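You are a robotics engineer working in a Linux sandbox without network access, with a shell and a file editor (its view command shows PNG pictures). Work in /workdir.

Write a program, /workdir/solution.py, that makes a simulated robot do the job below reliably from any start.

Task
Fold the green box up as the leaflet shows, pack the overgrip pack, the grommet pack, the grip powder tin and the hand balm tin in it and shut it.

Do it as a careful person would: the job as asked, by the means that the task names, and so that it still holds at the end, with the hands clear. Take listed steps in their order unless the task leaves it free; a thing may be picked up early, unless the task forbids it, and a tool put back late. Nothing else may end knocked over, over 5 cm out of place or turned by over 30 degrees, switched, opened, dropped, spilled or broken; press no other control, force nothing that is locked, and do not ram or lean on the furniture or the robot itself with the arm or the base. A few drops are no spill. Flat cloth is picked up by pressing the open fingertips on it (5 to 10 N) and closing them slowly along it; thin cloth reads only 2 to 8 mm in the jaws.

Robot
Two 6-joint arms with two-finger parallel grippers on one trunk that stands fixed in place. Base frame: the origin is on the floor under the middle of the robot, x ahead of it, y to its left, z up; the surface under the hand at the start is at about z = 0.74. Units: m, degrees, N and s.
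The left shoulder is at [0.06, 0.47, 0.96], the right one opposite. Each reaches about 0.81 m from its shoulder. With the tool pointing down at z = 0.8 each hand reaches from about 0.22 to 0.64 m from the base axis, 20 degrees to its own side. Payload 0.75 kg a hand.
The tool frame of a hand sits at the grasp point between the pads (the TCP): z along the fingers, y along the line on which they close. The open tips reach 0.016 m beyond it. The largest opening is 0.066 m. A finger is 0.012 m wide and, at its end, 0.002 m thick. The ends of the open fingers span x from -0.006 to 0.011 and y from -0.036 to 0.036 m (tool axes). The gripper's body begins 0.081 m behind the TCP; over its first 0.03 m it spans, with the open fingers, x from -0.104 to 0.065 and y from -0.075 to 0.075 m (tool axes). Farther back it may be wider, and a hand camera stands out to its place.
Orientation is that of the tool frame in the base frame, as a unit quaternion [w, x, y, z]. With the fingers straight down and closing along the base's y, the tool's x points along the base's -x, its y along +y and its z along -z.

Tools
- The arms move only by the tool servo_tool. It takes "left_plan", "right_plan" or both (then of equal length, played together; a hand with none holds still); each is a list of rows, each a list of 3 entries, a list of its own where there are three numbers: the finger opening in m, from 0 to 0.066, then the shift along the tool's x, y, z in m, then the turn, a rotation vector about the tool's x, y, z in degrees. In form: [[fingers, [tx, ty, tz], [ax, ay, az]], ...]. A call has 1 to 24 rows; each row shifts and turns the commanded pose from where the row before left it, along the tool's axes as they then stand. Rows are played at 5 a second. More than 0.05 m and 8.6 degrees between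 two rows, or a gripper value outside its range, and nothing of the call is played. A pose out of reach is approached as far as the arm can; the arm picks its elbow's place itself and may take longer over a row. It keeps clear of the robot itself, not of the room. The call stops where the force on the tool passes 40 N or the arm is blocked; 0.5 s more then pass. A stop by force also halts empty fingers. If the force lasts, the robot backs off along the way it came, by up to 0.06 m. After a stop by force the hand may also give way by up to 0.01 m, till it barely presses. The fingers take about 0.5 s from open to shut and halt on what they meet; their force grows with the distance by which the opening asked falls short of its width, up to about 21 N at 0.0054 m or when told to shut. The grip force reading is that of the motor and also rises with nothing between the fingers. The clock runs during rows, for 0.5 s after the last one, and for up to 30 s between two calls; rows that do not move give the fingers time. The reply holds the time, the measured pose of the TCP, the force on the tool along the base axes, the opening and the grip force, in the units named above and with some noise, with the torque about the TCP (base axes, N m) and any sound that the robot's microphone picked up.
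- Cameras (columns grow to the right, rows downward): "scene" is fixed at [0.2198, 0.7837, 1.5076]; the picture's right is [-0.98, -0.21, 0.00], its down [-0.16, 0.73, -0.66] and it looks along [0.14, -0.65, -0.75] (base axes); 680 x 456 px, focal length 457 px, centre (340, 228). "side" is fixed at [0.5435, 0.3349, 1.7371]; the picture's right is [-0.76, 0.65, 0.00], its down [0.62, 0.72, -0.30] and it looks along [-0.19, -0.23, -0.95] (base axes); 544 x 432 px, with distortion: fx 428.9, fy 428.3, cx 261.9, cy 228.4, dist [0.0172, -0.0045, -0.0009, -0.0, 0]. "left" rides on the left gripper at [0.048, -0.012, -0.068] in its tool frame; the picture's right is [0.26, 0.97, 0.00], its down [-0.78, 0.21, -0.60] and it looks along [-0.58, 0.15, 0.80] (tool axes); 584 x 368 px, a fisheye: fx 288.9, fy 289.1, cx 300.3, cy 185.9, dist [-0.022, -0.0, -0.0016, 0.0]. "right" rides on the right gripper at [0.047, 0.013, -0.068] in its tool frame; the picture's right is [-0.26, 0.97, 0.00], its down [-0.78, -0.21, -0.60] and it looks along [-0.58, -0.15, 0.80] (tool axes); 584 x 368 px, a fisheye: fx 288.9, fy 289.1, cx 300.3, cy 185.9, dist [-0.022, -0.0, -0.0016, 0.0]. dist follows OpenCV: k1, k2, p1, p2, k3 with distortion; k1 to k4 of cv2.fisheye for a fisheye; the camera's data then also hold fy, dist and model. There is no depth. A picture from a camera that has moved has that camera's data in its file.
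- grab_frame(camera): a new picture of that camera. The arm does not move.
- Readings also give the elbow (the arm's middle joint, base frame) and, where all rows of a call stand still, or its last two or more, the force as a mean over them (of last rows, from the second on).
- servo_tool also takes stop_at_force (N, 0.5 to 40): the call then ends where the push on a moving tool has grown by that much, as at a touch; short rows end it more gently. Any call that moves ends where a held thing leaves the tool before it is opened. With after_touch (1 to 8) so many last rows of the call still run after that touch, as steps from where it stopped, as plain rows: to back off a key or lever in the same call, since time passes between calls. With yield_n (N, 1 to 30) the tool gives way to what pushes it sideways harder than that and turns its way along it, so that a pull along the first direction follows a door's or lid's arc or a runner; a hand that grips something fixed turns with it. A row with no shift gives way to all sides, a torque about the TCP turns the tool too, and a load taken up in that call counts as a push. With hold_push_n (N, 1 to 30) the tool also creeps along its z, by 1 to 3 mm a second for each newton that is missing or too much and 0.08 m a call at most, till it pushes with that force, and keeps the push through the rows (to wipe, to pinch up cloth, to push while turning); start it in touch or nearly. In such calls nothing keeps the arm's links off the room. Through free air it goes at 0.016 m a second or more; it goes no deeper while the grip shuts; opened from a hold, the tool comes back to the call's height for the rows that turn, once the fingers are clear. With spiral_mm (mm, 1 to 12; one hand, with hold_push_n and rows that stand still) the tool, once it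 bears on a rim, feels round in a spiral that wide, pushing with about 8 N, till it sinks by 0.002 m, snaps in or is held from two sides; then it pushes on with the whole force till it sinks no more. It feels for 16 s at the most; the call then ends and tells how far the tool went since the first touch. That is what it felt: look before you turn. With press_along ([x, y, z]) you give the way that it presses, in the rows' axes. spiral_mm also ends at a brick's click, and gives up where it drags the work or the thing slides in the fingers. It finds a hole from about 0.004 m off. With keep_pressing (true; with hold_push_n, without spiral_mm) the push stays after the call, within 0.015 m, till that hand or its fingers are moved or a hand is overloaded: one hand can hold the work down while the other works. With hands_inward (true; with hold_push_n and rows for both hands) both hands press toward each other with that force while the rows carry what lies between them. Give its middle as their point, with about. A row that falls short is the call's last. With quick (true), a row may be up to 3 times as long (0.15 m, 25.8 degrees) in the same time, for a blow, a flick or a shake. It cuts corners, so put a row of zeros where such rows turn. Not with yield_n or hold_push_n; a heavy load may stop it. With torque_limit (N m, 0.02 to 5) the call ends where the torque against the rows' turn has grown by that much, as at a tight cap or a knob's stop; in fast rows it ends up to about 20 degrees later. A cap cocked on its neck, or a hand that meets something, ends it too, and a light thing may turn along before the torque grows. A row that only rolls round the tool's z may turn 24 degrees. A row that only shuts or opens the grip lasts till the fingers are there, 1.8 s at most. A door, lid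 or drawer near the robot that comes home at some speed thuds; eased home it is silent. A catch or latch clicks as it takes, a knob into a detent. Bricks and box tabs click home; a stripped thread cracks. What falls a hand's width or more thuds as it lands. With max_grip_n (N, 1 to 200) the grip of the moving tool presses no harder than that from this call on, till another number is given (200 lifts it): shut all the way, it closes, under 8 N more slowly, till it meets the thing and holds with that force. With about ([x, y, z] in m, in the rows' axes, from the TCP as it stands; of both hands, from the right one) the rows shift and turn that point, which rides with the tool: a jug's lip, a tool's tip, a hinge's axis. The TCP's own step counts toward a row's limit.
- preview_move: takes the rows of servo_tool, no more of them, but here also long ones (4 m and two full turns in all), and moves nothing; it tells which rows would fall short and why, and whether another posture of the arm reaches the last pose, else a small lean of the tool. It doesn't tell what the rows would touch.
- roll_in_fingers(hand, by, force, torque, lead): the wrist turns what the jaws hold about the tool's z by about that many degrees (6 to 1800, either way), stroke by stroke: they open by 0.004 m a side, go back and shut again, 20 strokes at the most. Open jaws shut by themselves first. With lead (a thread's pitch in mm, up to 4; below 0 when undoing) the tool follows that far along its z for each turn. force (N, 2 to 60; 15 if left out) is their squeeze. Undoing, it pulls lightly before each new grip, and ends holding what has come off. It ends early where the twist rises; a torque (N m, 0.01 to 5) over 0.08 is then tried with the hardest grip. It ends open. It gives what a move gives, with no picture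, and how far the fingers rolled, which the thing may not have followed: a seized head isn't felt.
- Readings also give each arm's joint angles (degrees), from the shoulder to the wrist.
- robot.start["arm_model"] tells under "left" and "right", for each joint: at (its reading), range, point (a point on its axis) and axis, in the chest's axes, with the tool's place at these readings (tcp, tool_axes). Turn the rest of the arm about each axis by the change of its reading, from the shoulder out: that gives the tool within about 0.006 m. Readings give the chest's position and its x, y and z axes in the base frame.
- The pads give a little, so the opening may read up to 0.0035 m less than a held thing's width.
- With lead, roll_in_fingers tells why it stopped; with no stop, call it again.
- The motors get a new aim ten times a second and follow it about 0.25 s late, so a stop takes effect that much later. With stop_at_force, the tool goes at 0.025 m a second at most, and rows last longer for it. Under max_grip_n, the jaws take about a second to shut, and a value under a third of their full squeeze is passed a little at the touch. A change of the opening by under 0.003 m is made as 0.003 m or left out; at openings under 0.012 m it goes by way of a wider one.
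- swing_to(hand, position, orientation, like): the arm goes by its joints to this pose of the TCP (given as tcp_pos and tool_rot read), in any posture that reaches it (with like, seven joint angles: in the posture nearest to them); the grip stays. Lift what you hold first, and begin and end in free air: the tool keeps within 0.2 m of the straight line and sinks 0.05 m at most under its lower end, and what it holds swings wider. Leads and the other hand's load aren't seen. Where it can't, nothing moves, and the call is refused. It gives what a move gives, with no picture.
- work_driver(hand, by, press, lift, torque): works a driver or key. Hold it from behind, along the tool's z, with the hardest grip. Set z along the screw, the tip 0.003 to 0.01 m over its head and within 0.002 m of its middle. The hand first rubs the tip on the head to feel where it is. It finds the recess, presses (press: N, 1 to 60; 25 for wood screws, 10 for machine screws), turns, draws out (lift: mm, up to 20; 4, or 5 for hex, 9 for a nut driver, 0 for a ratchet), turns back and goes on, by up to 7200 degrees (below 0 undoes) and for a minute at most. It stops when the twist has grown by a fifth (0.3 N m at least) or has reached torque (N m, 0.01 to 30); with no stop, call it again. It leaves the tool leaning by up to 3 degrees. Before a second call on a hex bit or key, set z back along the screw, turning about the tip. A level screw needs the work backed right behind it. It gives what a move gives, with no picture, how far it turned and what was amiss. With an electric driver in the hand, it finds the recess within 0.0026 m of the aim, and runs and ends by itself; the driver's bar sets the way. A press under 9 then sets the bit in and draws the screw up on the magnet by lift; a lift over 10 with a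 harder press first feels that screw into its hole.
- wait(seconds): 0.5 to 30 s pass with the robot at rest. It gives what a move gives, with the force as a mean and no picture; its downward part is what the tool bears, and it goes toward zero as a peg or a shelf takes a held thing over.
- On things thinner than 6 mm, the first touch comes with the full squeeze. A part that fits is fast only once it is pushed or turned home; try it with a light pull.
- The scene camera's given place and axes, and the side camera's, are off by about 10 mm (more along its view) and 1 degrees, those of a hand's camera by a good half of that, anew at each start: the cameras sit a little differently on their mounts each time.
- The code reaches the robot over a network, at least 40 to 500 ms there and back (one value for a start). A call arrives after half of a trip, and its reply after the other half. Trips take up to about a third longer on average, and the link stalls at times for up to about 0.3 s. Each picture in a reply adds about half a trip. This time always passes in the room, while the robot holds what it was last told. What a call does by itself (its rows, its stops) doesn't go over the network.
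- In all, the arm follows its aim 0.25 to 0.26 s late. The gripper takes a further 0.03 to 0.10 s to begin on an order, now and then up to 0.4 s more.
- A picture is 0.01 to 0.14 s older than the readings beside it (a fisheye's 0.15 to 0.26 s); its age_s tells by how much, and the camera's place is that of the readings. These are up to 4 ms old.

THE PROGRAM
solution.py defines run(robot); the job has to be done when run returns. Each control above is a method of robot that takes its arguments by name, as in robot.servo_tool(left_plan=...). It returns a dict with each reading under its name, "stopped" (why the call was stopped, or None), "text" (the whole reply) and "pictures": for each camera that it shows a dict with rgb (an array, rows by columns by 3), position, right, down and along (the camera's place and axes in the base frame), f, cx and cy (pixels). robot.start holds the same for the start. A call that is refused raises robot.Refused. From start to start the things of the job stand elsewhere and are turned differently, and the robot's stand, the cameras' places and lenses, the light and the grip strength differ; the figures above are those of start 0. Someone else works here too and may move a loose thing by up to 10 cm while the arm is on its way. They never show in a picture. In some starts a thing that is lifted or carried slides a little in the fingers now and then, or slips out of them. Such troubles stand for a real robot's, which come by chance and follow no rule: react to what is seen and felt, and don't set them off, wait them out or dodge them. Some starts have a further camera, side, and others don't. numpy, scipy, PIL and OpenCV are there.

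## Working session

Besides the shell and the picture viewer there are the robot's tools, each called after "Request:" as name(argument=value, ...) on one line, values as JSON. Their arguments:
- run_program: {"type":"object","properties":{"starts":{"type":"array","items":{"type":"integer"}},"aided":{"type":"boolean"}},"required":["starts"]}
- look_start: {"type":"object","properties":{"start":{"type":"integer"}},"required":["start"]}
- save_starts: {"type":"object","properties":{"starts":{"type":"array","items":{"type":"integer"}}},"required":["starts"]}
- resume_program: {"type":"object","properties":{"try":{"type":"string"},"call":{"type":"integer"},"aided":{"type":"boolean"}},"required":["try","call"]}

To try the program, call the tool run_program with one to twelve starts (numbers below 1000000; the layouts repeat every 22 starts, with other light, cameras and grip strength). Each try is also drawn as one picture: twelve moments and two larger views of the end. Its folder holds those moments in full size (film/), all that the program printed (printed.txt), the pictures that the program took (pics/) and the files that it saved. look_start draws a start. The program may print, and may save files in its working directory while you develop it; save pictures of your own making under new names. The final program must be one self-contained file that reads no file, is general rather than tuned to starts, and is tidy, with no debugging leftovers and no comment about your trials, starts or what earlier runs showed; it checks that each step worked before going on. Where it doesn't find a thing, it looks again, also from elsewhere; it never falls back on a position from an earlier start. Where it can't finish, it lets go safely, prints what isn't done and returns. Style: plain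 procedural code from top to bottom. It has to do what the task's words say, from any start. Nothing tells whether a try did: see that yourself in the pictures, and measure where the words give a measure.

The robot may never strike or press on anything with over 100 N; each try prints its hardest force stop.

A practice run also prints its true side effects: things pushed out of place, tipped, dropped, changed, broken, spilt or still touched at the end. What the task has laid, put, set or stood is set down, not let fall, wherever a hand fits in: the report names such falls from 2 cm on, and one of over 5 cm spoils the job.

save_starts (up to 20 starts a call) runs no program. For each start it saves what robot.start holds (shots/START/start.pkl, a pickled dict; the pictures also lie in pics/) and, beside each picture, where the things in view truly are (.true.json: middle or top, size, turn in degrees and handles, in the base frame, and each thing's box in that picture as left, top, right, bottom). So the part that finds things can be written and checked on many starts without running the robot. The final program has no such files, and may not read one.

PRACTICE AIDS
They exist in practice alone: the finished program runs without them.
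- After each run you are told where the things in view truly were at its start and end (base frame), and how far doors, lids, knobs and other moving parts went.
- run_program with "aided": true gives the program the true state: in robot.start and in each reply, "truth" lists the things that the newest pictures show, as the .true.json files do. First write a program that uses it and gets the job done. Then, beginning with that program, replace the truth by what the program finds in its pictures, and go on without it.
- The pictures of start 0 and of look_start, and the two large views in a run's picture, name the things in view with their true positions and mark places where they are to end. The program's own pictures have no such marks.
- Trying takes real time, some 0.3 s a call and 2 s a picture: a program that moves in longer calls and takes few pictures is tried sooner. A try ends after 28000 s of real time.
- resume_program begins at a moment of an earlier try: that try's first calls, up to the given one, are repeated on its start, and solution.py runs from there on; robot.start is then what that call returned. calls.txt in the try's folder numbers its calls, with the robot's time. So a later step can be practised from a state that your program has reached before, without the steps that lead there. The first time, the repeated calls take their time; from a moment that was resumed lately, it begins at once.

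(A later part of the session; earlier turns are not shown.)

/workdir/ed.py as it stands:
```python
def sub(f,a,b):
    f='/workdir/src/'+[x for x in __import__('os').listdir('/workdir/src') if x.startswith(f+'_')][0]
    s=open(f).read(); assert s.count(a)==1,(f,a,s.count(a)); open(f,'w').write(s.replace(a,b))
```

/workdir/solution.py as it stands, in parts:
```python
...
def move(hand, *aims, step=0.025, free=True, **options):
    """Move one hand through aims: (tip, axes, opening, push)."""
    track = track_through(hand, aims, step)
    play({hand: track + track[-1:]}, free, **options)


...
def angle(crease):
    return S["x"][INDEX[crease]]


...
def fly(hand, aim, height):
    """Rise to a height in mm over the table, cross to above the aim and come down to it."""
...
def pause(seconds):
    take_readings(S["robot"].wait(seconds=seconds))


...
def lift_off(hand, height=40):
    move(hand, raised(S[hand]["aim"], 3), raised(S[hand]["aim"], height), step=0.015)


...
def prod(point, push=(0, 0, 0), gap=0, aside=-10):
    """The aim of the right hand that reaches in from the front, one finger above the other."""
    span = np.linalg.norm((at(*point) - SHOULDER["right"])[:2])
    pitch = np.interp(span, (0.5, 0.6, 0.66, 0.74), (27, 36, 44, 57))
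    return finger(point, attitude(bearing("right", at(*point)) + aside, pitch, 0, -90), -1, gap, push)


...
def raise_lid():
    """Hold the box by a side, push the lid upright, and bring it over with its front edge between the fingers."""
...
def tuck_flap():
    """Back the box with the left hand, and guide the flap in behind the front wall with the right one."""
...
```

```bash
cd /workdir; cat src/d_see.py
```

```text
# ---------------------------------------------------------------- seeing

def rim_points():
    """Points along the panels' edges: panel's number, place in the flat blank, outward way, whether cut."""
    rims = []
    for number, (name, (_, _, _, outline)) in enumerate(PANELS.items()):
        corners = np.array(outline, float)
        for a, b in zip(corners, np.roll(corners, -1, 0)):
            length = np.linalg.norm(b - a)
            out = np.array([b[1] - a[1], a[0] - b[0]]) / length
            for t in np.linspace(3 / length, 1 - 3 / length, int(length / 4)):
                p = a + t * (b - a)
                if name == "inner wall" and out[1] < -0.9 and 28 < abs(p[0]) < 68:
                    if not 34 < abs(p[0]) < 62:
                        continue
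                    p = p + 3 * out
                beyond = tuple(p + 0.5 * out)
                cut = all(cv2.pointPolygonTest(np.float32(o), beyond, False) < 0 for _, _, _, o in PANELS.values())
                rims.append((number, np.r_[p, 0] / 1000, np.r_[out, 0], cut))
    return [np.array(column) for column in zip(*rims)]


RIM_PANEL, RIM_AT, RIM_OUT, RIM_CUT = rim_points()


def mount(hand, x):
    """The hand camera's place and axes in the tool frame."""
    p, R = S[hand]["mount"]
    c = x[PART[hand]]
    return p + c[18:21], turn(c[21:24]) @ R


def camera_pose(pic, x=None):
    x = S["x"] if x is None else x
    name = pic["name"]
    if name in HANDS:
        (p, R), (mp, mR) = true_pose(name, pic["q"][name], x), mount(name, x)
        p, R, c = p + R @ mp, R @ mR, x[PART["jitter"]]
    else:
        (p, R), c = given_pose(pic), x[PART[name]]
    return p + c[:3], turn(c[3:]) @ R


def tagged(pic, name):
    return dict(pic, name=name, rgb=np.float32(pic["rgb"]), q={hand: S[hand]["q"] for hand in HANDS},
                opening={hand: S[hand]["opening"] for hand in HANDS})


def picture(name):
    if name in HANDS:
        take_readings(S["robot"].wait(seconds=0.5))
    return tagged(S["robot"].grab_frame(camera=name)["pictures"][name], name)


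def greenness(rgb):
    return (rgb[..., 1] - np.maximum(rgb[..., 0], rgb[..., 2] * 0.95)) / (rgb[..., 1] + rgb[..., 0] + 10.0)


def cross_cuts(pic, pose, points, along, out, reach, slack=0.0007):
    """Colours across edges, every half step from inside out, and the steps to a metre's shift of the point.

    A step is a pixel, or close by the slack in metres.
    """
    uv = project(pic, pose, points)
    slopes = np.stack([project(pic, pose, points + 1e-5 * e) - uv for e in np.eye(3)], -1) / 1e-5
    normal = unit(np.einsum("nij,nj->ni", slopes, along))[:, ::-1] * [1, -1]
    normal *= np.where(np.einsum("ni,nij,nj->n", normal, slopes, out) < 0, -1, 1)[:, None]
    pull = np.einsum("ni,nij->nj", normal, slopes)
    step = np.maximum(1, slack * np.linalg.norm(pull, axis=1, keepdims=True))
    steps = np.arange(-reach - 5, reach + 5.1, 0.5)
    return sample(pic["rgb"], uv[:, None] + (normal * step)[:, None] * steps[:, None]), pull / step


def strongest(rise, allowed, least):
    """Offset, in steps, of the best allowed peak in each cut, and whether there is one."""
    middle = rise.shape[1] // 2
    offsets = (np.arange(rise.shape[1]) - middle) / 2
    before, after = np.roll(rise, 1, 1), np.roll(rise, -1, 1)
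    peaks = allowed & (rise >= before) & (rise >= after) & (rise > least) & (abs(offsets) <= offsets[-1] - 5)
    best = (np.arange(len(rise)), (rise * peaks / (1 + 2 * (offsets / offsets[-1]) ** 2)).argmax(1))
    fine = 0.25 * (before - after)[best] / ((before - 2 * rise + after)[best] - 1e-9)
    return offsets[best[1]] + fine, peaks[best]


def finger_edges(pic, x, reach):
    """Misses between the fingers' modelled and seen outlines, and their slopes by the estimate."""
    hand = pic["name"]
    half = pic["opening"][hand] * 500
    lines = []
    for side in (-1, 1):
        for start, way, lengths, out in (
                ((-0.8, half - 0.1, 15.3), (-0.365, 0.101, -1), np.arange(2, 56, 3), -X),
                ((8.8, half + 2.4, 15.3), (0.201, 0.428, -1), np.arange(3, 46, 3), X),
                ((-0.8, half - 0.1, 15.3), (1, 0, 0), np.arange(2, 8.1, 1.5), Z)):
            start, way = np.array(start) * [1, side, 1], np.array(way) * [1, side, 1]
            lines += [((start + s * way) / 1000, way, out) for s in lengths]
    points, along, out = map(np.array, zip(*lines))
    pose = mount(hand, x)
    colours, pull = cross_cuts(pic, pose, points, along, out, reach, 0)
    light = colours[..., 1]
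    allowed = (np.roll(light, 8, 1) < 80) & (np.roll(light, -8, 1) > 65)
    miss, found = strongest(gaussian_filter1d(light, 1.5, axis=1, order=1), allowed, 3)
    H = np.zeros((len(points), len(x)))
    H[:, PART[hand]][:, 18:] = -np.c_[pull, np.radians(np.cross(points - pose[0], pull))]
    return miss[found], H[found]


def camera_slopes(pic, x):
    """Shift and turn of the camera for a change in each part of the estimate."""
    p, R = camera_pose(pic, x)
    slopes = np.zeros((6, len(x)))
    for i in np.r_[PART[pic["name"]], PART["jitter"]]:
        p1, R1 = camera_pose(pic, x + 1e-4 * (np.arange(len(x)) == i))
        slopes[:, i] = np.r_[p1 - p, turn_of(R1 @ R.T)] / 1e-4
    return slopes


def first_hit(frames, eye, points):
    """How far along the way from the eye to each rim point, as a part of it, another panel is met."""
    nearest = np.full(len(points), np.inf)
    for number, (name, (_, _, _, outline)) in enumerate(PANELS.items()):
        origin, axes = frames[name]
        start, way = (eye - origin) @ axes, (points - eye) @ axes
        t = -start[2] / (way[:, 2] + 1e-12)
        corners = np.array(outline) / 1000
        outward = (np.roll(corners, -1, 0) - corners)[:, ::-1] * [1, -1]
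        inside = ((start[:2] + t[:, None] * way[:, :2]) @ outward.T < (corners * outward).sum(1)).all(1)
        nearest = np.where(inside & (t > 0) & (RIM_PANEL != number), np.minimum(nearest, t), nearest)
    return nearest


def flutes(pic, pose, points, along, across, reach):
    """How strongly the cut flutes of the card's edge show along cuts across it."""
    reds = np.array([cross_cuts(pic, pose, points + along * shift, along, across, reach)[0][..., 0]
                     for shift in np.linspace(-0.004, 0.004, 7)])
    ups, downs = (np.maximum(0, way * np.diff(reds, axis=0)).sum(0) for way in (1, -1))
    return gaussian_filter1d(np.minimum(ups, downs) / (reds.mean(0) + 30), 4, axis=1)


def find_rims(pic, x, reach):
    """The card's modelled edges: which should show, which do (as flutes, or as the green's end), and how far off."""
    pose, frames = camera_pose(pic, x), panel_frames(x)
    origins, axes = (np.array([frames[name][i] for name in PANELS])[RIM_PANEL] for i in (0, 1))
    points = origins + np.einsum("nij,nj->ni", axes, RIM_AT)
    out = np.einsum("nij,nj->ni", axes, RIM_OUT)
    sight, pixel = unit(pose[0] - points), np.linalg.norm(pose[0] - points, axis=1) / pic["f"]
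    facing, edge_on = (axes[:, :, 2] * sight).sum(1), (out * sight).sum(1)
    face = axes[:, :, 2] * np.sign(facing)[:, None]
    along, across = np.cross(out, face), unit(out * abs(facing)[:, None] - face * edge_on[:, None])
    fluted = RIM_CUT & (abs(RIM_OUT[:, 0]) > 0.75) & (CARD * edge_on > 3 * pixel)
    points = points + np.where(RIM_CUT[:, None], face * ~fluted[:, None], across) * CARD / 2
    clear = np.isinf(first_hit(frames, pose[0], points + across * (CARD + 1.5 * pixel)[:, None]))
    shown = (fluted | clear & (abs(facing) > 0.15)) & (first_hit(frames, pose[0], points) > 1)
    colours, pull = cross_cuts(pic, pose, points, along, across, reach)
    green, red = greenness(colours), colours[..., 0]
    allowed = (np.roll(green, 7, 1) > 0.07) & (np.roll(green, -5, 1) < 0.03) & (np.roll(red, -5, 1) > 75)
    miss, found = strongest(gaussian_filter1d(red - colours[..., 1], 1.5, axis=1, order=1), allowed, 0.8)
    if fluted.any():
        texture = flutes(pic, pose, points[fluted], along[fluted], across[fluted], reach)
        miss[fluted], found[fluted] = strongest(texture, True, 0.25)
    shown &= ((green > 0.07) | (red > 75))[:, 2 * reach + 4:2 * reach + 17].all(1) | found
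    return shown, shown & found, miss, points, pull


def box_edges(pic, x, reach):
    """Misses between the card's modelled and seen edges, and their slopes by the estimate."""
    shown, found, miss, points, pull = find_rims(pic, x, reach)
    frames = panel_frames(x)
    H = -np.c_[pull, np.radians(np.cross(points - camera_pose(pic, x)[0], pull))] @ pic["slopes"]
    H[:, :2] = pull[:, :2]
    for number, name in enumerate(PANELS):
        on = RIM_PANEL == number
        while name:
            parent, point, axis, _ = PANELS[name]
            origin, R = frames[name]
            motion = np.cross(R @ axis, points[on] - origin - R @ np.r_[point, 0] / 1000)
            H[on, INDEX.get(name, 2)] = np.radians((motion * pull[on]).sum(1))
            name = parent
    known = ~H[:, np.diag(S["P"]) > 400].any(1)
    pic["agreement"] = (found & known & (abs(miss) < 2)).sum(), (shown & known).sum()
    return miss[found & known], H[found & known]


def fit(pics, edges, reaches):
    """Correct the estimate so that modelled edges fall on seen ones."""
    forget(PART["jitter"], JITTER, 0)
    for pic in pics:
        pic["slopes"] = camera_slopes(pic, S["x"])
    root = np.linalg.cholesky(S["P"])
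    u = np.zeros(len(root))
    for reach in reaches:
        miss, H = map(np.concatenate, zip(*[edges(pic, S["x"] + root @ u, reach) for pic in pics]))
        H = H @ root
        wanted = miss + H @ u
        for width in (reach, reach / 2, reach / 4, reach / 5, reach / 5):
            weight = 1 / (1 + ((wanted - H @ u) / width) ** 2) / max(1, reach / 5) ** 2
            knowledge = np.eye(len(u)) + H.T @ (H * weight[:, None])
            u = np.linalg.solve(knowledge, H.T @ (weight * wanted))
    S["x"] = S["x"] + root @ u
    S["P"] = root @ np.linalg.solve(knowledge, root.T)


def agreement(pics):
    """The share of the card's edges that the last fit found where they should be."""
    found, shown = np.sum([pic["agreement"] for pic in pics], 0)
    return found / (shown + 15)


def search_box(pics, spread, turns):
    """Put the box, in its present shape, where it covers the most green and the least bare table."""
    frames = panel_frames(np.r_[0, 0, 0, S["x"][3:]])
    spots = np.array([frames[name][0] + frames[name][1] @ [x, y, 0] / 1000
                      for name, (_, _, _, outline) in PANELS.items()
                      for x in range(-128, 129, 32) for y in range(-176, 305, 32)
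                      if cv2.pointPolygonTest(np.float32(outline), (x, y), False) > 0])
    steps = np.arange(-spread, spread, 0.008)
    places = np.stack(np.meshgrid(S["x"][0] + steps, S["x"][1] + steps, [0]), -1).reshape(-1, 1, 3)
    headings = S["x"][2] + np.arange(-turns, turns + 1, 3)
    scores = np.zeros((len(headings), len(places)))
    for pic in pics:
        green = greenness(pic["rgb"])
        votes = np.float32(green > 0.07) - ((green < 0.03) & (pic["rgb"][..., 0] > 90))
        for score, heading in zip(scores, headings):
            score += sample(votes, project(pic, camera_pose(pic), places + spots @ turn(Z * heading).T)).sum(1)
    i, j = np.unravel_index(scores.argmax(), scores.shape)
    forget(PART["box"], [0.02, 0.02, 5], [*places[j, 0, :2], headings[i]])


def support(pics, angles, rims=True):
    """How well the pictures bear out the chosen edges when some creases stand at other angles."""
    x = S["x"].copy()
    x[[INDEX[crease] for crease in angles]] = list(angles.values())
    return sum(((found / (1 + (miss / 3) ** 2) - 0.35 * shown) * rims) @ np.linalg.norm(pull, axis=1) / 1000
               for shown, found, miss, _, pull in (find_rims(pic, x, 6) for pic in pics))


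def search_creases(creases, pics):
    """Set creases to the angles at which the cut edges of their panels, and of flat ones on them, show best."""
    def range_of(crease):
        least = -15 if "ear" in crease or len(creases) > 1 else max(-15, min(angle(crease), 90) - 40)
        return np.arange(least, 106, 2.5 * len(creases))

    def score(angles):
        change = sum(abs(a - angle(crease)) for crease, a in zip(creases, angles))
        return support(pics, dict(zip(creases, angles)), own) - 0.03 * change

    panels = [name in creases or parent in creases and angle(name) < 5 for name, (parent, *_) in PANELS.items()]
    own = RIM_CUT & np.array(panels)[RIM_PANEL]
    forget([INDEX[crease] for crease in creases], 4, max(product(*map(range_of, creases)), key=score))


def locate(pics, creases=()):
    """Fit the box to fixed cameras' pictures and, last, a hand's; the creases named may be at any angle."""
    for crease in creases:
        forget(INDEX[crease], 30)
    for views, reaches in ((pics[:-1], (16, 10, 6, 3)), (pics, (12, 6, 4))):
        forget(PART["box"], [0.01, 0.01, 3])
        fit(views, box_edges, reaches)
    loosen(PART["creases"], [0 if locked(name) else min(1.5, 0.03 * abs(angle(name))) for name in CREASES])
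    for crease in creases:
        search_creases([crease] + ["inner wall"] * (crease == "front wall"), pics)
    for views, reaches in ((pics, (5, 3)), (pics[-1:], (5, 3))):
        loosen(PART["box"], [0.001, 0.001, 0.1])
        fit(views, box_edges, reaches)


def likeness(name, rgb):
    """How much each pixel looks like a thing's colour."""
    logs = np.log(rgb + 10)
    if name == "board":
        redness = logs[..., 0] - logs[..., 1]
        return 4 * redness.clip(0, None) * (logs[..., 1] - logs[..., 2] > 0.5 * redness)
    if name not in TINT:
        return (2 * logs.min(-1) - logs.max(-1)).clip(4, None)
    hue, saturation, value = cv2.split(cv2.cvtColor(rgb, cv2.COLOR_RGB2HSV))
    middle, spread, least = TINT[name]
    depth = saturation / np.where(rgb[..., 1] > 235, 0.55 * least, least)
    return np.float32((2 * depth - 1).clip(0, 1) * (abs(hue - middle) < spread) * (value > 30))


def outline_of(name):
    """Points round a thing's foot, and the outward way at each."""
    length, width, _ = np.array(SIZE[name]) / 1000
    if "tin" in name:
        out = np.array([turn(Z * a)[:, 0] for a in range(0, 360, 18)])
        return out * length / 2, out
    out = np.repeat([X, Y, -X, -Y], 5, 0)
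    return (out + np.cross(Z, out) * np.tile(np.linspace(-0.8, 0.8, 5), 4)[:, None]) * [length, width, 0] / 2, out


def spot(name, pics, place, spread):
    """Search round a place for a thing: its foot's middle, its heading, and how clearly it stands out."""
    rim, out = outline_of(name)
    views = [(pic, camera_pose(pic), likeness(name, pic["rgb"])) for pic in pics]
    heading, turns = 0, 90 * ("tin" not in name)
    for step in (0.008, 0.003, 0.001):
        shifts = np.arange(-spread, spread + 1e-6, step)
        places = place + np.stack(np.meshgrid(shifts, shifts, [0]), -1).reshape(-1, 1, 3)
        stride = atan(step * 2000, max(SIZE[name]))
        headings = heading + np.linspace(-turns, turns, int(2 * turns / stride) + 1)
        scores = np.zeros((len(views), len(headings), len(places)))
        for (pic, pose, image), rows in zip(views, scores):
            for row, h in zip(rows, headings):
                foot, way = places + rim @ turn(Z * h).T, out @ turn(Z * h).T * (0.0008 + step / 2)
                top = foot + Z * SIZE[name][2] / 1000
                skyline = np.where(((pose[0] - foot) * way).sum(-1, keepdims=True) > 0, foot, top)
                inner, outer = (sample(image, project(pic, pose, p)) for p in (top - way, skyline + way))
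                row += np.tanh(2 * (inner - outer)).mean(1)
        scores = scores.max(0)
        i, j = np.unravel_index(scores.argmax(), scores.shape)
        place, heading, spread, turns = places[j, 0], headings[i], 1.5 * step, min(turns, 2 * stride)
    weights = np.exp(40 * scores) / np.exp(40 * scores).sum()
    return weights.sum(0) @ places[:, 0], weights.sum(1) @ headings, scores.max()


def begin(robot):
    S.clear()
    S.update(robot=robot, left={}, right={}, x=np.r_[0.4, 0.15, np.zeros(81)])
    S["P"] = np.diag([0.03, 0.03, 5] + [0.05] * 14 + ARM_DOUBT * 2 + CAMERA_DOUBT * 2 + JITTER) ** 2
    S["fixed"] = [name for name in ("scene", "side") if name in robot.start["pictures"]]
    take_readings(robot.start)
    for hand in HANDS:
        (p, R), (cp, cR) = forward(hand, S[hand]["q"]), given_pose(robot.start["pictures"][hand])
        S[hand]["mount"] = (R.T @ (cp - p), R.T @ cR)
        restart_command(hand, 0.008, 0.008)
```

```bash
cd /workdir; cat src/f_fold.py src/g_lock.py
```

```text
# ---------------------------------------------------------------- folding

SET = 0.63       # the share of a fold, beyond 12 degrees, that a crease keeps
HEADING = -8     # the box's heading that suits both arms

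# Where the box is towed for each stage: the side to take, x, the least y, and the mm to keep free before it.
FOR_SIDES = ("right side", 0.39, 0.2, 215)
FOR_FRONT = ("left side", 0.37, 0.2, 215)
FOR_LID = ("left side", 0.368, 0.11, 92)

# Where the fingers straddle each small panel: a point on its crease, its way out and its length.
STRADDLE = {"lid flap": ((0, 272.5), Y, 45.1), "inner wall": ((0, -136.3), -Y, 52.0)}
for sx, flank in FLANK.items():
    STRADDLE[flank + " side"] = ((86.5 * sx, 0), sx * X, 53.2)
    STRADDLE[flank + " lid wing"] = ((82.5 * sx, 217), sx * X, 44.7)


def straddle(root, out, back, tilt, gap, force=0):
    """The aim with one fingertip on the card behind a crease and the other out beyond the panel."""
    def aim_at(lean, back, tilt, gap, force):
        axes = tool(0, 0, -90 * abs(out[0])) @ turn(Y * lean)
        side = np.sign(axes[:, 1] @ box_axes() @ out)
        point = np.r_[root, 3 + 2.4 * sin(max(tilt, 0)) + 4.8 * abs(sin(lean))] - back * out
        return finger(point, turn(box_axes() @ np.cross(out, Z) * tilt) @ axes, -side, min(66, gap), -force * Z)

    lean = easiest("left", lambda lean: [aim_at(lean, 5, a, 60, 20) for a in (0, 45)], (0, -8, 8, -16, 16))
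    return aim_at(lean, back, tilt, gap, force)


def land(hand, aim):
    """Come down onto the card and build up the aim's push."""
    fly(hand, raised(aim, 8), 75)
    move(hand, raised(aim, 0), between(raised(aim, 0), aim, 0.5), aim, step=0.003, free=False)


def pry(crease, tries):
    """Pin the card with one finger, press the other on a panel's edge and rock the hand to raise it."""
    (root, out, length), rest = STRADDLE[crease], max(0, slope(crease))
    reach = length * (cos(rest) - 0.1 * sin(rest))
    back, force, low = min(12, 62.5 - reach), (22, 22, 22, 25, 20, 27)[tries % 6], -2 - (tries % 3) * (rest < 5)
    land("left", straddle(root, out, back, low, back + reach + 6, force))
    steps = [(low, 0), (low, 4.5), (low, 4.5), (0, 4.5), (2, 4.5), (4, 7.5)] + [(tilt, 7.5) for tilt in range(6, 45, 4)]
    aims = [straddle(root, out, back, tilt, back + reach - squeeze, force) for tilt, squeeze in steps]
    move("left", *[aim for aim in aims if room("left", aim) > -1], step=0.002, free=False)
    tell('rocked', 'left')
    pause(2)
    tip, axes, opening, push = S["left"]["aim"]
    move("left", (tip + axes[:, 1] * np.sign(axes[2, 1]) * (OPEN - opening) / 2, axes, OPEN, push / 2), step=0.004, free=False)
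    lift_off("left", 25)


def upright(crease):
    """Pin the card with one finger and draw a half-raised panel upright with the other."""
    root, out, _ = STRADDLE[crease]
    back, steps = (16, [(0, 34), (8, 19)]) if crease == "inner wall" else (11, [(0, 32), (10, 14), (26, 12)])
    land("left", straddle(root, out, back, 0, 66, 18))
    move("left", *[straddle(root, out, back, tilt, gap, 18) for tilt, gap in steps], step=0.002, free=False)
    pause(2)
    tell('upright', 'left')
    move("left", straddle(root, out, back, 0, 55 if crease == "inner wall" else 36, 10), step=0.004, free=False)
    lift_off("left", 60)
    S["x"][INDEX[crease]] = 47 if crease == "inner wall" else max(61, angle(crease))


def pinching(crease, slant, force=0, tilt=48):
    """The shut hand's aim on a panel that stands at a slant."""
    root, out, length = STRADDLE[crease]
    point = np.r_[root, 1.5] + (length - 15) * (cos(slant) * out + sin(slant) * Z)
    return finger(point, straddle(root, out, 0, min(tilt, slant - 84), 0)[1], 0, 0, -force * Z)


def pinch(crease):
    """Take a raised panel by its faces."""
    root, out, length = STRADDLE[crease]
    around = raised(straddle(root, out, 15, 0, 48), length - 20)
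    if np.linalg.norm(S["left"]["aim"][0] - around[0]) > 0.03:
        fly("left", around, 75)
    move("left", around, *[pinching(crease, 84)] * 3, free=False)
    tell('pinched', 'left')


def release(crease):
    root, out, length = STRADDLE[crease]
    around = raised(straddle(root, out, 15, 0, 30), length - 16)
    move("left", around, around, raised(around, 35), step=0.015)


def bend(crease, most):
    """Pinch an upright panel and bend it over so far that it stays up."""
    tilt = easiest("left", lambda tilt: [pinching(crease, most, 15, tilt)], (48, 43, 38, 33, 28))
    pinch(crease)
    move("left", *[pinching(crease, a, 4, tilt) for a in np.linspace(90, 86 + tilt, 6)], step=0.005, free=False)
    move("left", *[pinching(crease, a, 11, tilt) for a in np.linspace(90 + tilt, most, 6)],
         step=0.004, free=False, max_grip_n=8)
    pause(5)
    tell('bent', 'left')
    move("left", *[pinching(crease, a, 0, tilt) for a in np.linspace(most, 90, 7)],
         step=0.006, free=False, max_grip_n=200)
    release(crease)
    S["x"][INDEX[crease]] = SET * (most - 12)


def slope(crease):
    return angle(crease) + angle("wall top") * (crease == "inner wall")


def measure(crease):
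    """Find a panel's angle: from where the hand is while it lies low, else from above."""
    (root, out, _), expected = STRADDLE[crease], angle(crease)
    if expected > 45 or not glance("left", [crease], 0.72) or angle(crease) > 50:
        S["x"][INDEX[crease]] = expected
        look(crease, over=(root[0] - 20 * abs(out[0]), root[1] - 20 * out[1]))


def fold(crease, least, most=None, home=None):
    """Work a panel's crease until it stands by itself at the least angle or more."""
    for tries in range(24):
        if slope(crease) >= least:
            return
        if home and tries % 6 == 5:
            tow(*home)
        with attempt("left"):
            if slope(crease) < 29:
                pry(crease, tries)
            elif slope(crease) < 52 or not most:
                upright(crease)
            else:
                bend(crease, most)
        measure(crease)
    raise RuntimeError(f"the {crease} does not come up")


def drag(hand, pose):
    """Slide the box, held by one hand, to another place on the table."""
    tip, axes, opening, push = S[hand]["aim"]
    grip, own, start, aims = in_box(tip), box_axes().T @ axes, S["x"][:3].copy(), []
    for t in np.linspace(0.2, 1, 5):
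        S["x"][:3] = start + t * (pose - start)
        aims.append((at(*grip), box_axes() @ own, opening, push))
    move(hand, *aims, step=0.008, free=False)


def clear_of_board(x, least, front):
    """The box's pose, no farther left than needed, that leaves so many mm free before the floor's middle."""
    place, heading = S["board"]
    corners = place + np.array([(a, b, 0) for a in np.linspace(-0.5, 0.5, 9) for b in np.linspace(-0.5, 0.5, 13)]
                               ) * SIZE["board"] @ turn(Z * heading).T / 1000
    for y in np.arange(least, 0.36, 0.005):
        near = (corners - [x, y, 0]) @ turn(Z * HEADING) * 1000
        if not ((abs(near[:, 0]) < 100) & (near[:, 1] > -front)).any():
            break
    return np.array([x, y, HEADING])


def tow(crease, x, least, front):
    """Draw the box by a raised side to where both hands work well on it."""
    pose = clear_of_board(x, least, front)
    for _ in range(3):
        if (abs(S["x"][:3] - pose) < (0.014, 0.016, 6)).all():
            return
        with attempt("left"):
            pinch(crease)
            drag("left", pose)
            release(crease)
        look(crease, over=(STRADDLE[crease][0][0] * 0.7, 0))


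# A finger's sweeps round an ear: the ear's angle, and the hand's twist, opening, lean and tilt.
FIRST_SWEEP = np.array([(-15, 90, 66, 18, 2), (33, 90, 25, 18, 2), (50, 65, 16, 18, 2), (62, 45, 20, 14, 2),
                        (95, 30, 28, 5, 2), (108, 20, 33, 0, 2), (132, 10, 46, 0, 2)]).T
SECOND_SWEEP = np.array([(42, 146, 65, 14, 3), (70, 136, 46, 14, 3), (100, 112, 31, 14, 6), (125, 78, 37, 14, 12),
                         (145, 63, 58, 14, 18), (156, 56, 66, 14, 20)]).T


def turn_ear(sx, sy):
    """Pin the card beside an ear with one finger, and sweep the ear in with the other like a pair of compasses."""
    rest = angle(ear_name(sx, sy))
    second = rest > 48
    sweep, pin, most = (SECOND_SWEEP, (11, 60), 156) if second else (FIRST_SWEEP, (39, 119), 112)
    flip = -1 if second and sx * sy > 0 else 1

    def aim_at(a):
        twist, gap, lean, tilt = (np.interp(a, sweep[0], row) for row in sweep[1:])
        axes = tool(0, 0, twist * sx * sy) @ turn(X * tilt * sy) @ turn(Y * (lean * sx - 4 * flip)) * [flip, flip, 1]
        return finger((pin[0] * sx, pin[1] * sy, 4), axes, sy * flip, gap, -17 * Z)

    land("left", aim_at(rest - 22))
    move("left", *[aim_at(a) for a in np.linspace(rest - 10, most, 20)], step=0.006, free=False)
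    pause(4)
    tell('swept', 'left')
    S["x"][INDEX[ear_name(sx, sy)]] = SET * (most - 20)
    move("left", *[aim_at(a) for a in np.linspace(most, SET * (most - 20), 10)], step=0.006, free=False)
    lift_off("left", 70)


def square_side(sx, least):
    """Draw a side back upright if the ears have pushed it out."""
    side = FLANK[sx] + " side"
    root, out, _ = STRADDLE[side]
    for _ in range(2):
        if angle(side) >= least:
            return
        with attempt("left"):
            land("left", straddle(root, out, 25, 0, 62, 14))
            move("left", *[straddle(root, out, 25, 0, gap, 14) for gap in (17, 17, 17, 36)], step=0.003, free=False)
            lift_off("left", 70)
        look(side, ear_name(sx, -1), ear_name(sx, 1), over=(56 * sx, 0))


def ear_name(sx, sy):
    return FLANK[sx] + (" back ear" if sy > 0 else " front ear")


def fold_ear(sx, sy, least):
    """Sweep an ear until it stays turned in by the least angle or more."""
    side, ear = FLANK[sx] + " side", ear_name(sx, sy)
    for _ in range(4):
        if angle(ear) >= least:
            return
        if not locked(side):
            square_side(sx, 74)
            tow(*FOR_FRONT)
        with attempt("left"):
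            turn_ear(sx, sy)
        look(*[side] * (not locked(side)), ear, over=(56 * sx, 40 * sy))
    if angle(ear) < least - 8:
        raise RuntimeError(f"the {ear} does not turn in")


def fold_sides():
    fold("right side", 76, 150)
    tow(*FOR_SIDES)
    fold("left side", 76, 150, FOR_SIDES)


def fold_ears():
    for least in (49, 78):
        for sx, sy in ((-1, 1), (1, -1), (-1, -1), (1, 1)):
            fold_ear(sx, sy, least)


def fold_lid_flaps():
    for sx in (1, -1):
        fold(FLANK[sx] + " lid wing", 86, 164, FOR_LID)
    fold("lid flap", 50, home=FOR_LID)
    for sx in (-1, 1):
        wing = FLANK[sx] + " lid wing"
        look(ear_name(sx, 1), over=(56 * sx, 60))
        fold_ear(sx, 1, 82)
        measure(wing)
        if angle(wing) < 89:
            with attempt("left"):
                upright(wing)
            measure(wing)
            fold(wing, 82, 164)
    tow(*FOR_LID)


# ---------------------------------------------------------------- the front wall

def on_panel(panel, x, reach, *angles, off=3.5):
    """Place, in the box's axes, of a point on a panel's outside when the creases that lead to it stand so."""
    state, name = S["x"].copy(), panel
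    for value in angles[::-1]:
        state[INDEX[name]], name = value, PANELS[name][0]
    origin, axes = panel_frames(state)[panel]
    crease = PANELS[panel][1][1]
    return in_box(origin + axes @ [x, crease + reach * np.sign(crease), -off] / 1000)


def prod(point, push=(0, 0, 0), gap=0, aside=-10):
    """The aim of the right hand that reaches in from the front, one finger above the other."""
    span = np.linalg.norm((at(*point) - SHOULDER["right"])[:2])
    pitch = np.interp(span, (0.5, 0.6, 0.66, 0.74), (27, 36, 44, 57))
    return finger(point, attitude(bearing("right", at(*point)) + aside, pitch, 0, -90), -1, gap, push)


def stand_by():
    """Hold the right hand ready before the box, out of the left one's way."""
    fly("right", (np.array([0.33, -0.17, TABLE + 0.13]), attitude(65, 20), OPEN, 0 * Z), 110)


def raise_front():
    """Pin the floor, and plough the front wall up with the right hand until the inner wall lies level."""
    def plough(wall, inner, reach, force):
        push = force * np.array([0, sin(wall + inner), cos(wall + inner)])
        return prod(on_panel("inner wall", -56, reach, wall, 9, inner), push)

    rest, inner = angle("front wall"), 50
    start = [(0, 5, 36, 0), (0, 50, 8, 2)]
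    if rest > 25:
        inner = max(50, slope("inner wall"))
        start = [(rest, inner, 13, 0), (rest, inner, 13, 5)]
    reach, force = start[-1][2:]
    rise = [(wall, inner, reach, force + 1) for wall in np.linspace(rest + 10, 85, 6)] + [(91, inner, reach + 2, 4)]
    over = [(91, inner + 2, 19, 4), (91, inner + 10, 25, 4), (91, max(75, inner + 12), 25, 6)]
    land("left", finger((0, 25, 3.5), tool(0, -20), 0, 0, -22 * Z))
    fly("right", prod(on_panel("inner wall", -56, 13, rest, 9, inner, off=25) if rest > 25 else (-56, -195, 12)), 70)
    for stages, step, seconds in ((start + rise, 0.006, 6), (over, 0.003, 2)):
        move("right", *[plough(*stage) for stage in stages], step=step, free=False)
        pause(seconds)
        tell('roof', 'right')
    lift_off("left", 95)


def roller(y, z, gap, force=0):
    """The left hand's aim astride the front wall, with its inner fingertip at a place."""
    return finger((52, y, z), tool(-5, 0), 1, gap, -force * Z)


def roll_inner():
    """Roll the inner wall down with the left hand and pinch it to the front wall, at its foot if need be."""
    def rolling(dip):
        return roller(40 * cos(dip) - 70, 57 - 40 * sin(dip), 40 * cos(dip) + 9, 4 * cos(dip))

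    move("left", roller(-45, 98, 66))
    move("left", roller(-45, 62, 66), roller(-45, 49, 62, 5), roller(-42, 43, 41, 5), step=0.004, free=False)
    tell('both', 'left'); shot('both', (180, 10, .3))
    lift_off("right", 35)
    for gap in (35, 30, 35):
        if S["left"]["opening"] > 0.014:
            move("left", *map(rolling, range(36, 83, 9)), roller(-71, 17, 0), roller(-73, 17, 0), step=0.003, free=False)
            tell('rolled', 'left'); shot('both', (180, 10, .3))
        if S["left"]["opening"] > 0.014:
            move("left", roller(gap - 79, 17, gap), roller(gap - 79, 7, gap), step=0.004, free=False)
            move("left", roller(-52, 7, 27), roller(-71, 7, 0), roller(-73, 7, 0), step=0.003, free=False)
            tell('pinched', 'left')
    if not 0.0065 < S["left"]["opening"] < 0.014:
        raise Setback("the inner wall is not down")
    S["x"][:2] = at(0, in_box(tip_pose("left")[0])[1] + 73, 0)[:2]
    move("left", roller(-73, in_box(S["left"]["aim"][0])[2], 0), free=False)


def grip(hand, gap):
    move(hand, *[(None, None, gap / 1000)] * 3, free=False)


def tow_front(least):
    """Draw the box by its front wall towards the right hand."""
    grip("left", 0)
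    stand_by()
    drag("left", clear_of_board(0.37, least, 92))


def press_tabs():
    """Press on the wall's fold while the left hand draws the tabs over their slots and lets them sink."""
    fly("right", prod((-50, -61, 80)), 100)
    move("right", prod((-50, -61, 64)), step=0.008)
    grip("left", 9.5)
    for force, gap in ((19, 0), (25, 0), (30, 9.5), (33, 11), (36, 9.5), (38, 12)):
        move("right", *[prod((-50, -61, 56), (0, force / 5, -force))] * 4, step=0.002, free=False)
        if gap and S["clicks"] < 2:
            grip("left", 0)
            grip("left", gap)
        tell(f'press {force}', 'right', 'left')
        if S["clicks"] >= 2:
            break
    move("right", raised(S["right"]["aim"], 6), raised(S["right"]["aim"], 24), step=0.004, free=False)
    move("right", prod((-56, -110, 105)))


def lock_front():
    S["clicks"] = 0
    for _ in range(5):
        if angle("front wall") < 20:
            fold("inner wall", 39, home=FOR_FRONT)
        for sx in FLANK:
            square_side(sx, 82)
        tow(*FOR_FRONT)
        save('inner')
        with attempt("left", "right", wider=0.05):
            if angle("front wall") < 80:
                raise_front()
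            roll_inner()
            for _ in range(3):
                if S["clicks"] < 2:
                    tow_front(0.2)
                    with attempt("right"):
                        press_tabs()
            tow_front(0.11)
            move("left", roller(-45, 14, 56), roller(-45, 14, 56), roller(-45, 75, 56), step=0.015)
        stand_by()
        if S["clicks"] >= 2:
            for crease, value in LOCKED.items():
                forget(INDEX[crease], 0.3, value)
            look(over=(0, 0))
            return
        look("front wall", "inner wall", "left side", "right side", over=(0, -60))
    raise RuntimeError("the front wall does not lock")
```

```bash
cd /workdir; cat src/h_pack.py
```

```text
# ---------------------------------------------------------------- packing

def grasp(hand, name):
    """The open hand's aim round one of the goods, across its width."""
    place, heading = S[name]
    point = np.r_[place[:2], TABLE + (0.01 if inside(place) else 0.0145)]
    turns = range(0, 360, 30 if "tin" in name else 180)
    headings = sorted((heading + t for t in turns), key=lambda h: abs(wrap(h - bearing(hand, place))))
    choices = [(h, pitch, roll) for roll in (0, 8, -8, 14, -14) for pitch in (8, 0, 16, 24, 32, 40) for h in headings]

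    def aim_at(choice):
        return point, attitude(*choice), OPEN, 0 * Z

    return aim_at(easiest(hand, lambda choice: [aim_at(choice), raised(aim_at(choice), 70)], choices))


def berth(hand, slot, most):
    """The aim that sets a held thing on the box's floor, with the hand pitched no more than it has to be."""
    def aim_at(pitch):
        return finger((*slot, 10), tool(0, pitch, 90) if hand == "right" else tool(0, -pitch, -90), 0, 0)

    return aim_at(easiest(hand, lambda pitch: [aim_at(pitch)], range(0, most + 1, 2), 0))


def inside(place):
    return (abs(in_box(place)[:2]) < (80, 70)).all()


def footing(place):
    """A place, at the height of what lies under it."""
    middle, heading = S["board"]
    on_board = (abs((place - middle) @ turn(Z * heading)) * 2000 < SIZE["board"])[:2].all()
    return np.r_[place[:2], TABLE + (CARD if inside(place) else on_board * SIZE["board"][2] / 1000)]


def sight(hand, name):
    """Look at one of the goods from above; tell whether it lies about where it was thought to."""
    (place, heading), (tip, axes, opening, push) = S[name], grasp(hand, name)
    fly(hand, (tip - 0.045 * axes[:, 2] + 0.04 * Z, axes, opening, push), 90)
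    seen, turned, clearness = spot(name, [picture(hand)], footing(place), 0.04)
    tell_spot(name, seen, turned, clearness)
    if clearness < 0.6:
        clear("left")
        search_table(name)
        return False
    S[name] = footing(seen), turned
    return np.linalg.norm(seen - place) < 0.015 and abs(wrap(turned - heading, 180)) < 20


def pick(hand, name):
    width = SIZE[name][1]
    around = raised(grasp(hand, name), 0, min(66, width + 22))
    fly(hand, around, 60)
    shut = raised(around, 0, 0)
    move(hand, *[shut] * 7, free=False, max_grip_n=8)
    tell('gripped', hand)
    if abs(S[hand]["opening"] * 1000 - width) > 6:
        raise Setback(f"the {name} is not in the hand")
    S[hand]["load"] = width / 1000
    move(hand, raised(shut, 5), raised(shut, 35), step=0.012, free=False)


def set_down(hand, name, aim):
    fly(hand, raised(aim, 14), 80 if hand == "right" else 0)
    move(hand, aim, step=0.003, free=False)
    S[hand]["load"], S[name] = 0, (footing(aim[0]), S["x"][2] + 90)
    loose = raised(aim, 0, S[hand]["opening"] * 1000 + 9)
    away = aim[0] - 0.03 * aim[1][:, 2]
    move(hand, loose, loose, (away,), (away + 0.05 * Z,), step=0.01, max_grip_n=200)


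def stow(name):
    """Put one of the goods in its place; the left hand takes over where the right one falls short."""
    slot = SLOT[name]
    for round_ in range(14):
        aim = berth("right", slot, 22 if slot[1] > 0 else 32)
        direct = room("right", aim) > -1
        hand = "left" if inside(S[name][0]) and not direct else "right"
        clear("left" if hand == "right" else "right")
        with attempt(hand):
            if not sight(hand, name):
                continue
            if np.linalg.norm(in_box(S[name][0])[:2] - slot) < 9 + round_:
                return
            pick(hand, name)
            if hand == "left":
                aim = berth("left", slot, 10)
            elif not direct:
                aim = berth("right", (slot[0], -18), 34)
            set_down(hand, name, aim)
    raise RuntimeError(f"the {name} does not go in")


def pack():
    for name in SLOT:
        if name not in S:
            clear("left")
            search_table(name)
        stow(name)
```

```bash
cd /workdir; cat ed.py; cat dev/l5.py; cat dev/l0.py; ./summ 060 | tail -40
```

```text
def sub(f,a,b):
    f='/workdir/src/'+[x for x in __import__('os').listdir('/workdir/src') if x.startswith(f+'_')][0]
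    s=open(f).read(); assert s.count(a)==1,(f,a,s.count(a)); open(f,'w').write(s.replace(a,b))

def see_lid():
    stand_by(); fly("left", hover("left", at(-60, 0, 250), -10, 0, S["x"][2] - bearing("left", at(-60, 0, 0))), 250); cheat(); tell('see')
ca=check_arrival; FAIL=[os.environ.get('FAIL','the flap')]
def check_arrival(h,w):
    if w in FAIL: FAIL.clear(); raise Setback('test')
    ca(h,w)
tl=tell
def tell(t,*h):
    tl(t,*h)
    if t in FAIL: FAIL.clear(); raise Setback('test')
def run(robot):
    load(robot,'pack.pkl'); shut_lid()

def glance(hand,creases,least=0): cheat(); tell('look'); return True
def search_table(name):
    t=TRUTH['goods board' if name=='board' else name]; S[name]=(np.r_[t['centre'][:2],.748],t['yaw'])
def spot(name,pics,place,spread):
    t=TRUTH[name]; return np.array(t['centre'])-Z*.01+SIM.rng.normal(0,.001,3)*[1,1,0],t['yaw'],1
def picture(n): pause(.5)
def tell_spot(n,p,h,c): tell(f'spot {n} {vs(in_box(p))}')
def place(pose,**tops):
    inv={v:k for k,v in SHORT.items()}; d=SIM.d; a=SIM.m.joint('box').qposadr[0]
    d.qpos[a:a+7]=[pose[0],pose[1],.7415,cos(pose[2]/2),0,0,sin(pose[2]/2)]
    for k,t in tops.items():
        for n in ({'S':['LS','RS'],'FE':['LFE','RFE'],'BE':['LBE','RBE'],'W':['LW','RW']}.get(k,[k])):
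            i=CREASES.index(inv[n]); SIM.top[i]=t; SIM.rest[i]=.605*(t-15); d.qpos[SIM.cq[i]]=np.radians(min(90 if k=='S' else 200,SIM.rest[i]+(t-SIM.rest[i])/9))
    SIM.run(.3); TRUTH.update(truth_of(SIM.reply())); cheat()
== 060_start104
[0] REACH no side camera
[472] SETBACK row 3 (left hand):  42 N 
[394] press 30: T=90 I=90 B=-1 |r g0/25 F -1,3,24 |l g9/2 F -0,-1,3 ['click, click']
[749] guided: Lid=78 Fl=110 
[763] look 380 274 210 199 130 123 118 58 67 err -1,3,1 T~79(89) I~100(90): RS=90  
== 060_start105
[0] REACH no side camera
[425] press 25: T=80 I=100 |r g0/24 F 2,5,20 |l g9/1 F -8,7,5 ['click, click']
[739] guided: Lid=81 Fl=105 
[753] look 332 295 171 131 94 93 111 3 41 err 3,-4,-1 : RS=90  
== 060_start106
[0] REACH no side camera
    raise RuntimeError(f"the {crease} does not come up")
RuntimeError: the left side does not come up
[380] look 0 err 1,2,0 LS~23(60) RS~65(84): LS=60  
== 060_start107
[126] SETBACK row 2 (left hand):  40 N 
[472] SETBACK row 17 (left hand):  40 N 
[365] press 30: T=80 I=100 LS=89 RS=89 |r g0/18 F 3,13,24 |l g9/1 F 0,-0,2 ['click, click']
[747] guided: Lid=78 Fl=110 LBE=90 
[762] look 384 358 248 215 159 172 163 72 101 err 5,-0,1 :   
== 060_start108
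    raise RuntimeError("the lid does not stay shut")
RuntimeError: the lid does not stay shut
[455] press 30: T=82 I=98 |r g0/25 F 0,4,23 |l g10/2 F -2,1,3 ['click, click']
[781] guided: LBE=88 
[796] look 244 187 123 98 37 39 44 60 122 err 3,4,1 B~96(-0) Lid~84(0) Fl~81(55) LW~92(98) RBE~90(84):   
== 060_start109
[377] SETBACK the inner wall is not down:   
[420] press 30: T=81 I=99 B=-1 |r g0/18 F 2,2,24 |l g10/2 F 5,-4,0 ['click, click']
[790] guided: Lid=78 Fl=104 LBE=90 
[805] look 388 355 215 158 123 130 116 32 40 err -1,-1,-0 :   
== 060_start110
[0] REACH no side camera
REACH ['out of reach, approached as far as the arm can: row 16 (row 16: the arm would meet
[359] press 30: T=86 I=94 |r g0/22 F 2,-1,28 |l g9/2 F -0,-0,4 ['click, click']
[722] guided: Lid=79 Fl=98 y=95 
[736] look 402 322 257 222 169 164 176 58 73 err 0,3,1 T~79(85) I~100(94): RS=90  
== 060_start111
```

```bash
cd /workdir; python - <<'E'
from ed import sub
sub('i','''def see_lid():''','''def press_lid():
    """Press down a lid whose flap is only part of the way in."""
    fly("right", prod((-35, -55, 112)), 112)
    move("right", prod((-35, -60, 56), (0, 0, -8)), step=0.003, free=False)
    pause(12)
    lift_off("right", 80)


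def see_lid():''')
sub('i','''            raise_lid()
            tuck_flap()
        see_lid()
        if angle("lid") > 86:
            return
''','''            if angle("lid") < 20:
                raise_lid()
                tuck_flap()
            elif angle("lid") > 72:
                press_lid()
        see_lid()
        if angle("lid") > 86:
            return
''')
E
./fin; python -m pyflakes solution.py; python - <<'E'
import ast,re
s=open('/workdir/solution.py').read()
t=ast.parse(s)
names=[n.name for n in t.body if isinstance(n,(ast.FunctionDef,ast.ClassDef))]
for n in t.body:
    if isinstance(n,ast.Assign):
        for x in ast.walk(n.targets[0]):
            if isinstance(x,ast.Name): names.append(x.id)
for n in names:
    if len(re.findall(r'\b'+n+r'\b',s))<2: print('unused',n)
E
awk 'length>120' solution.py; cp -r src bak/src_1305
```

```text
1525 lines, longest 132
unused run
        return point + shift * turn(Z * heading)[:, 0], attitude(heading, share * pitch, share * roll, twist), OPEN, 0 * Z
    move("left", (tip + axes[:, 1] * np.sign(axes[2, 1]) * (OPEN - opening) / 2, axes, OPEN, push / 2), step=0.004, free=False)
            move("left", *map(rolling, range(36, 83, 9)), roller(-71, 17, 0), roller(-73, 17, 0), step=0.003, free=False)
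    move("left", pinching(15, 9, 60), pinching(38, 10, 50), pinching(60, 10, 42), pinching(80, 10, 36), step=0.012, free=False)
    move("left", pinching(62, 5, 48), pinching(42, 2, 60), pinching(42, 2, 60, 50), pinching(42, 2, 60, 50), step=0.012, free=False)
        return prod(on_panel("lid flap", -35, 26, 90, lid, flap), (0, -force * sin(facing), force * cos(facing)), gap, 10)
    move("right", finger((x, y, z), steep, 1, 46, -2 * Z), finger((x, y, z - 4), steep, 1, 66, -2 * Z), step=0.003, free=False)
python3.13: No module named pyflakes
```

```bash
cd /workdir; cat dev/noside.py; EXTRA=dev/noside.py ./mk; tail -3 solution.py
```

```text
_run=run
def run(robot):
    if int(robot.start['pictures']['scene']['rgb'].sum())%2 and not FROM:
        robot.start=dict(robot.start,pictures={k:v for k,v in robot.start['pictures'].items() if k!='side'}); say('[0] REACH no side camera')
    _run(robot)
    _run(robot)
FROM=None
UNTIL=''; run=quiet(run)
```

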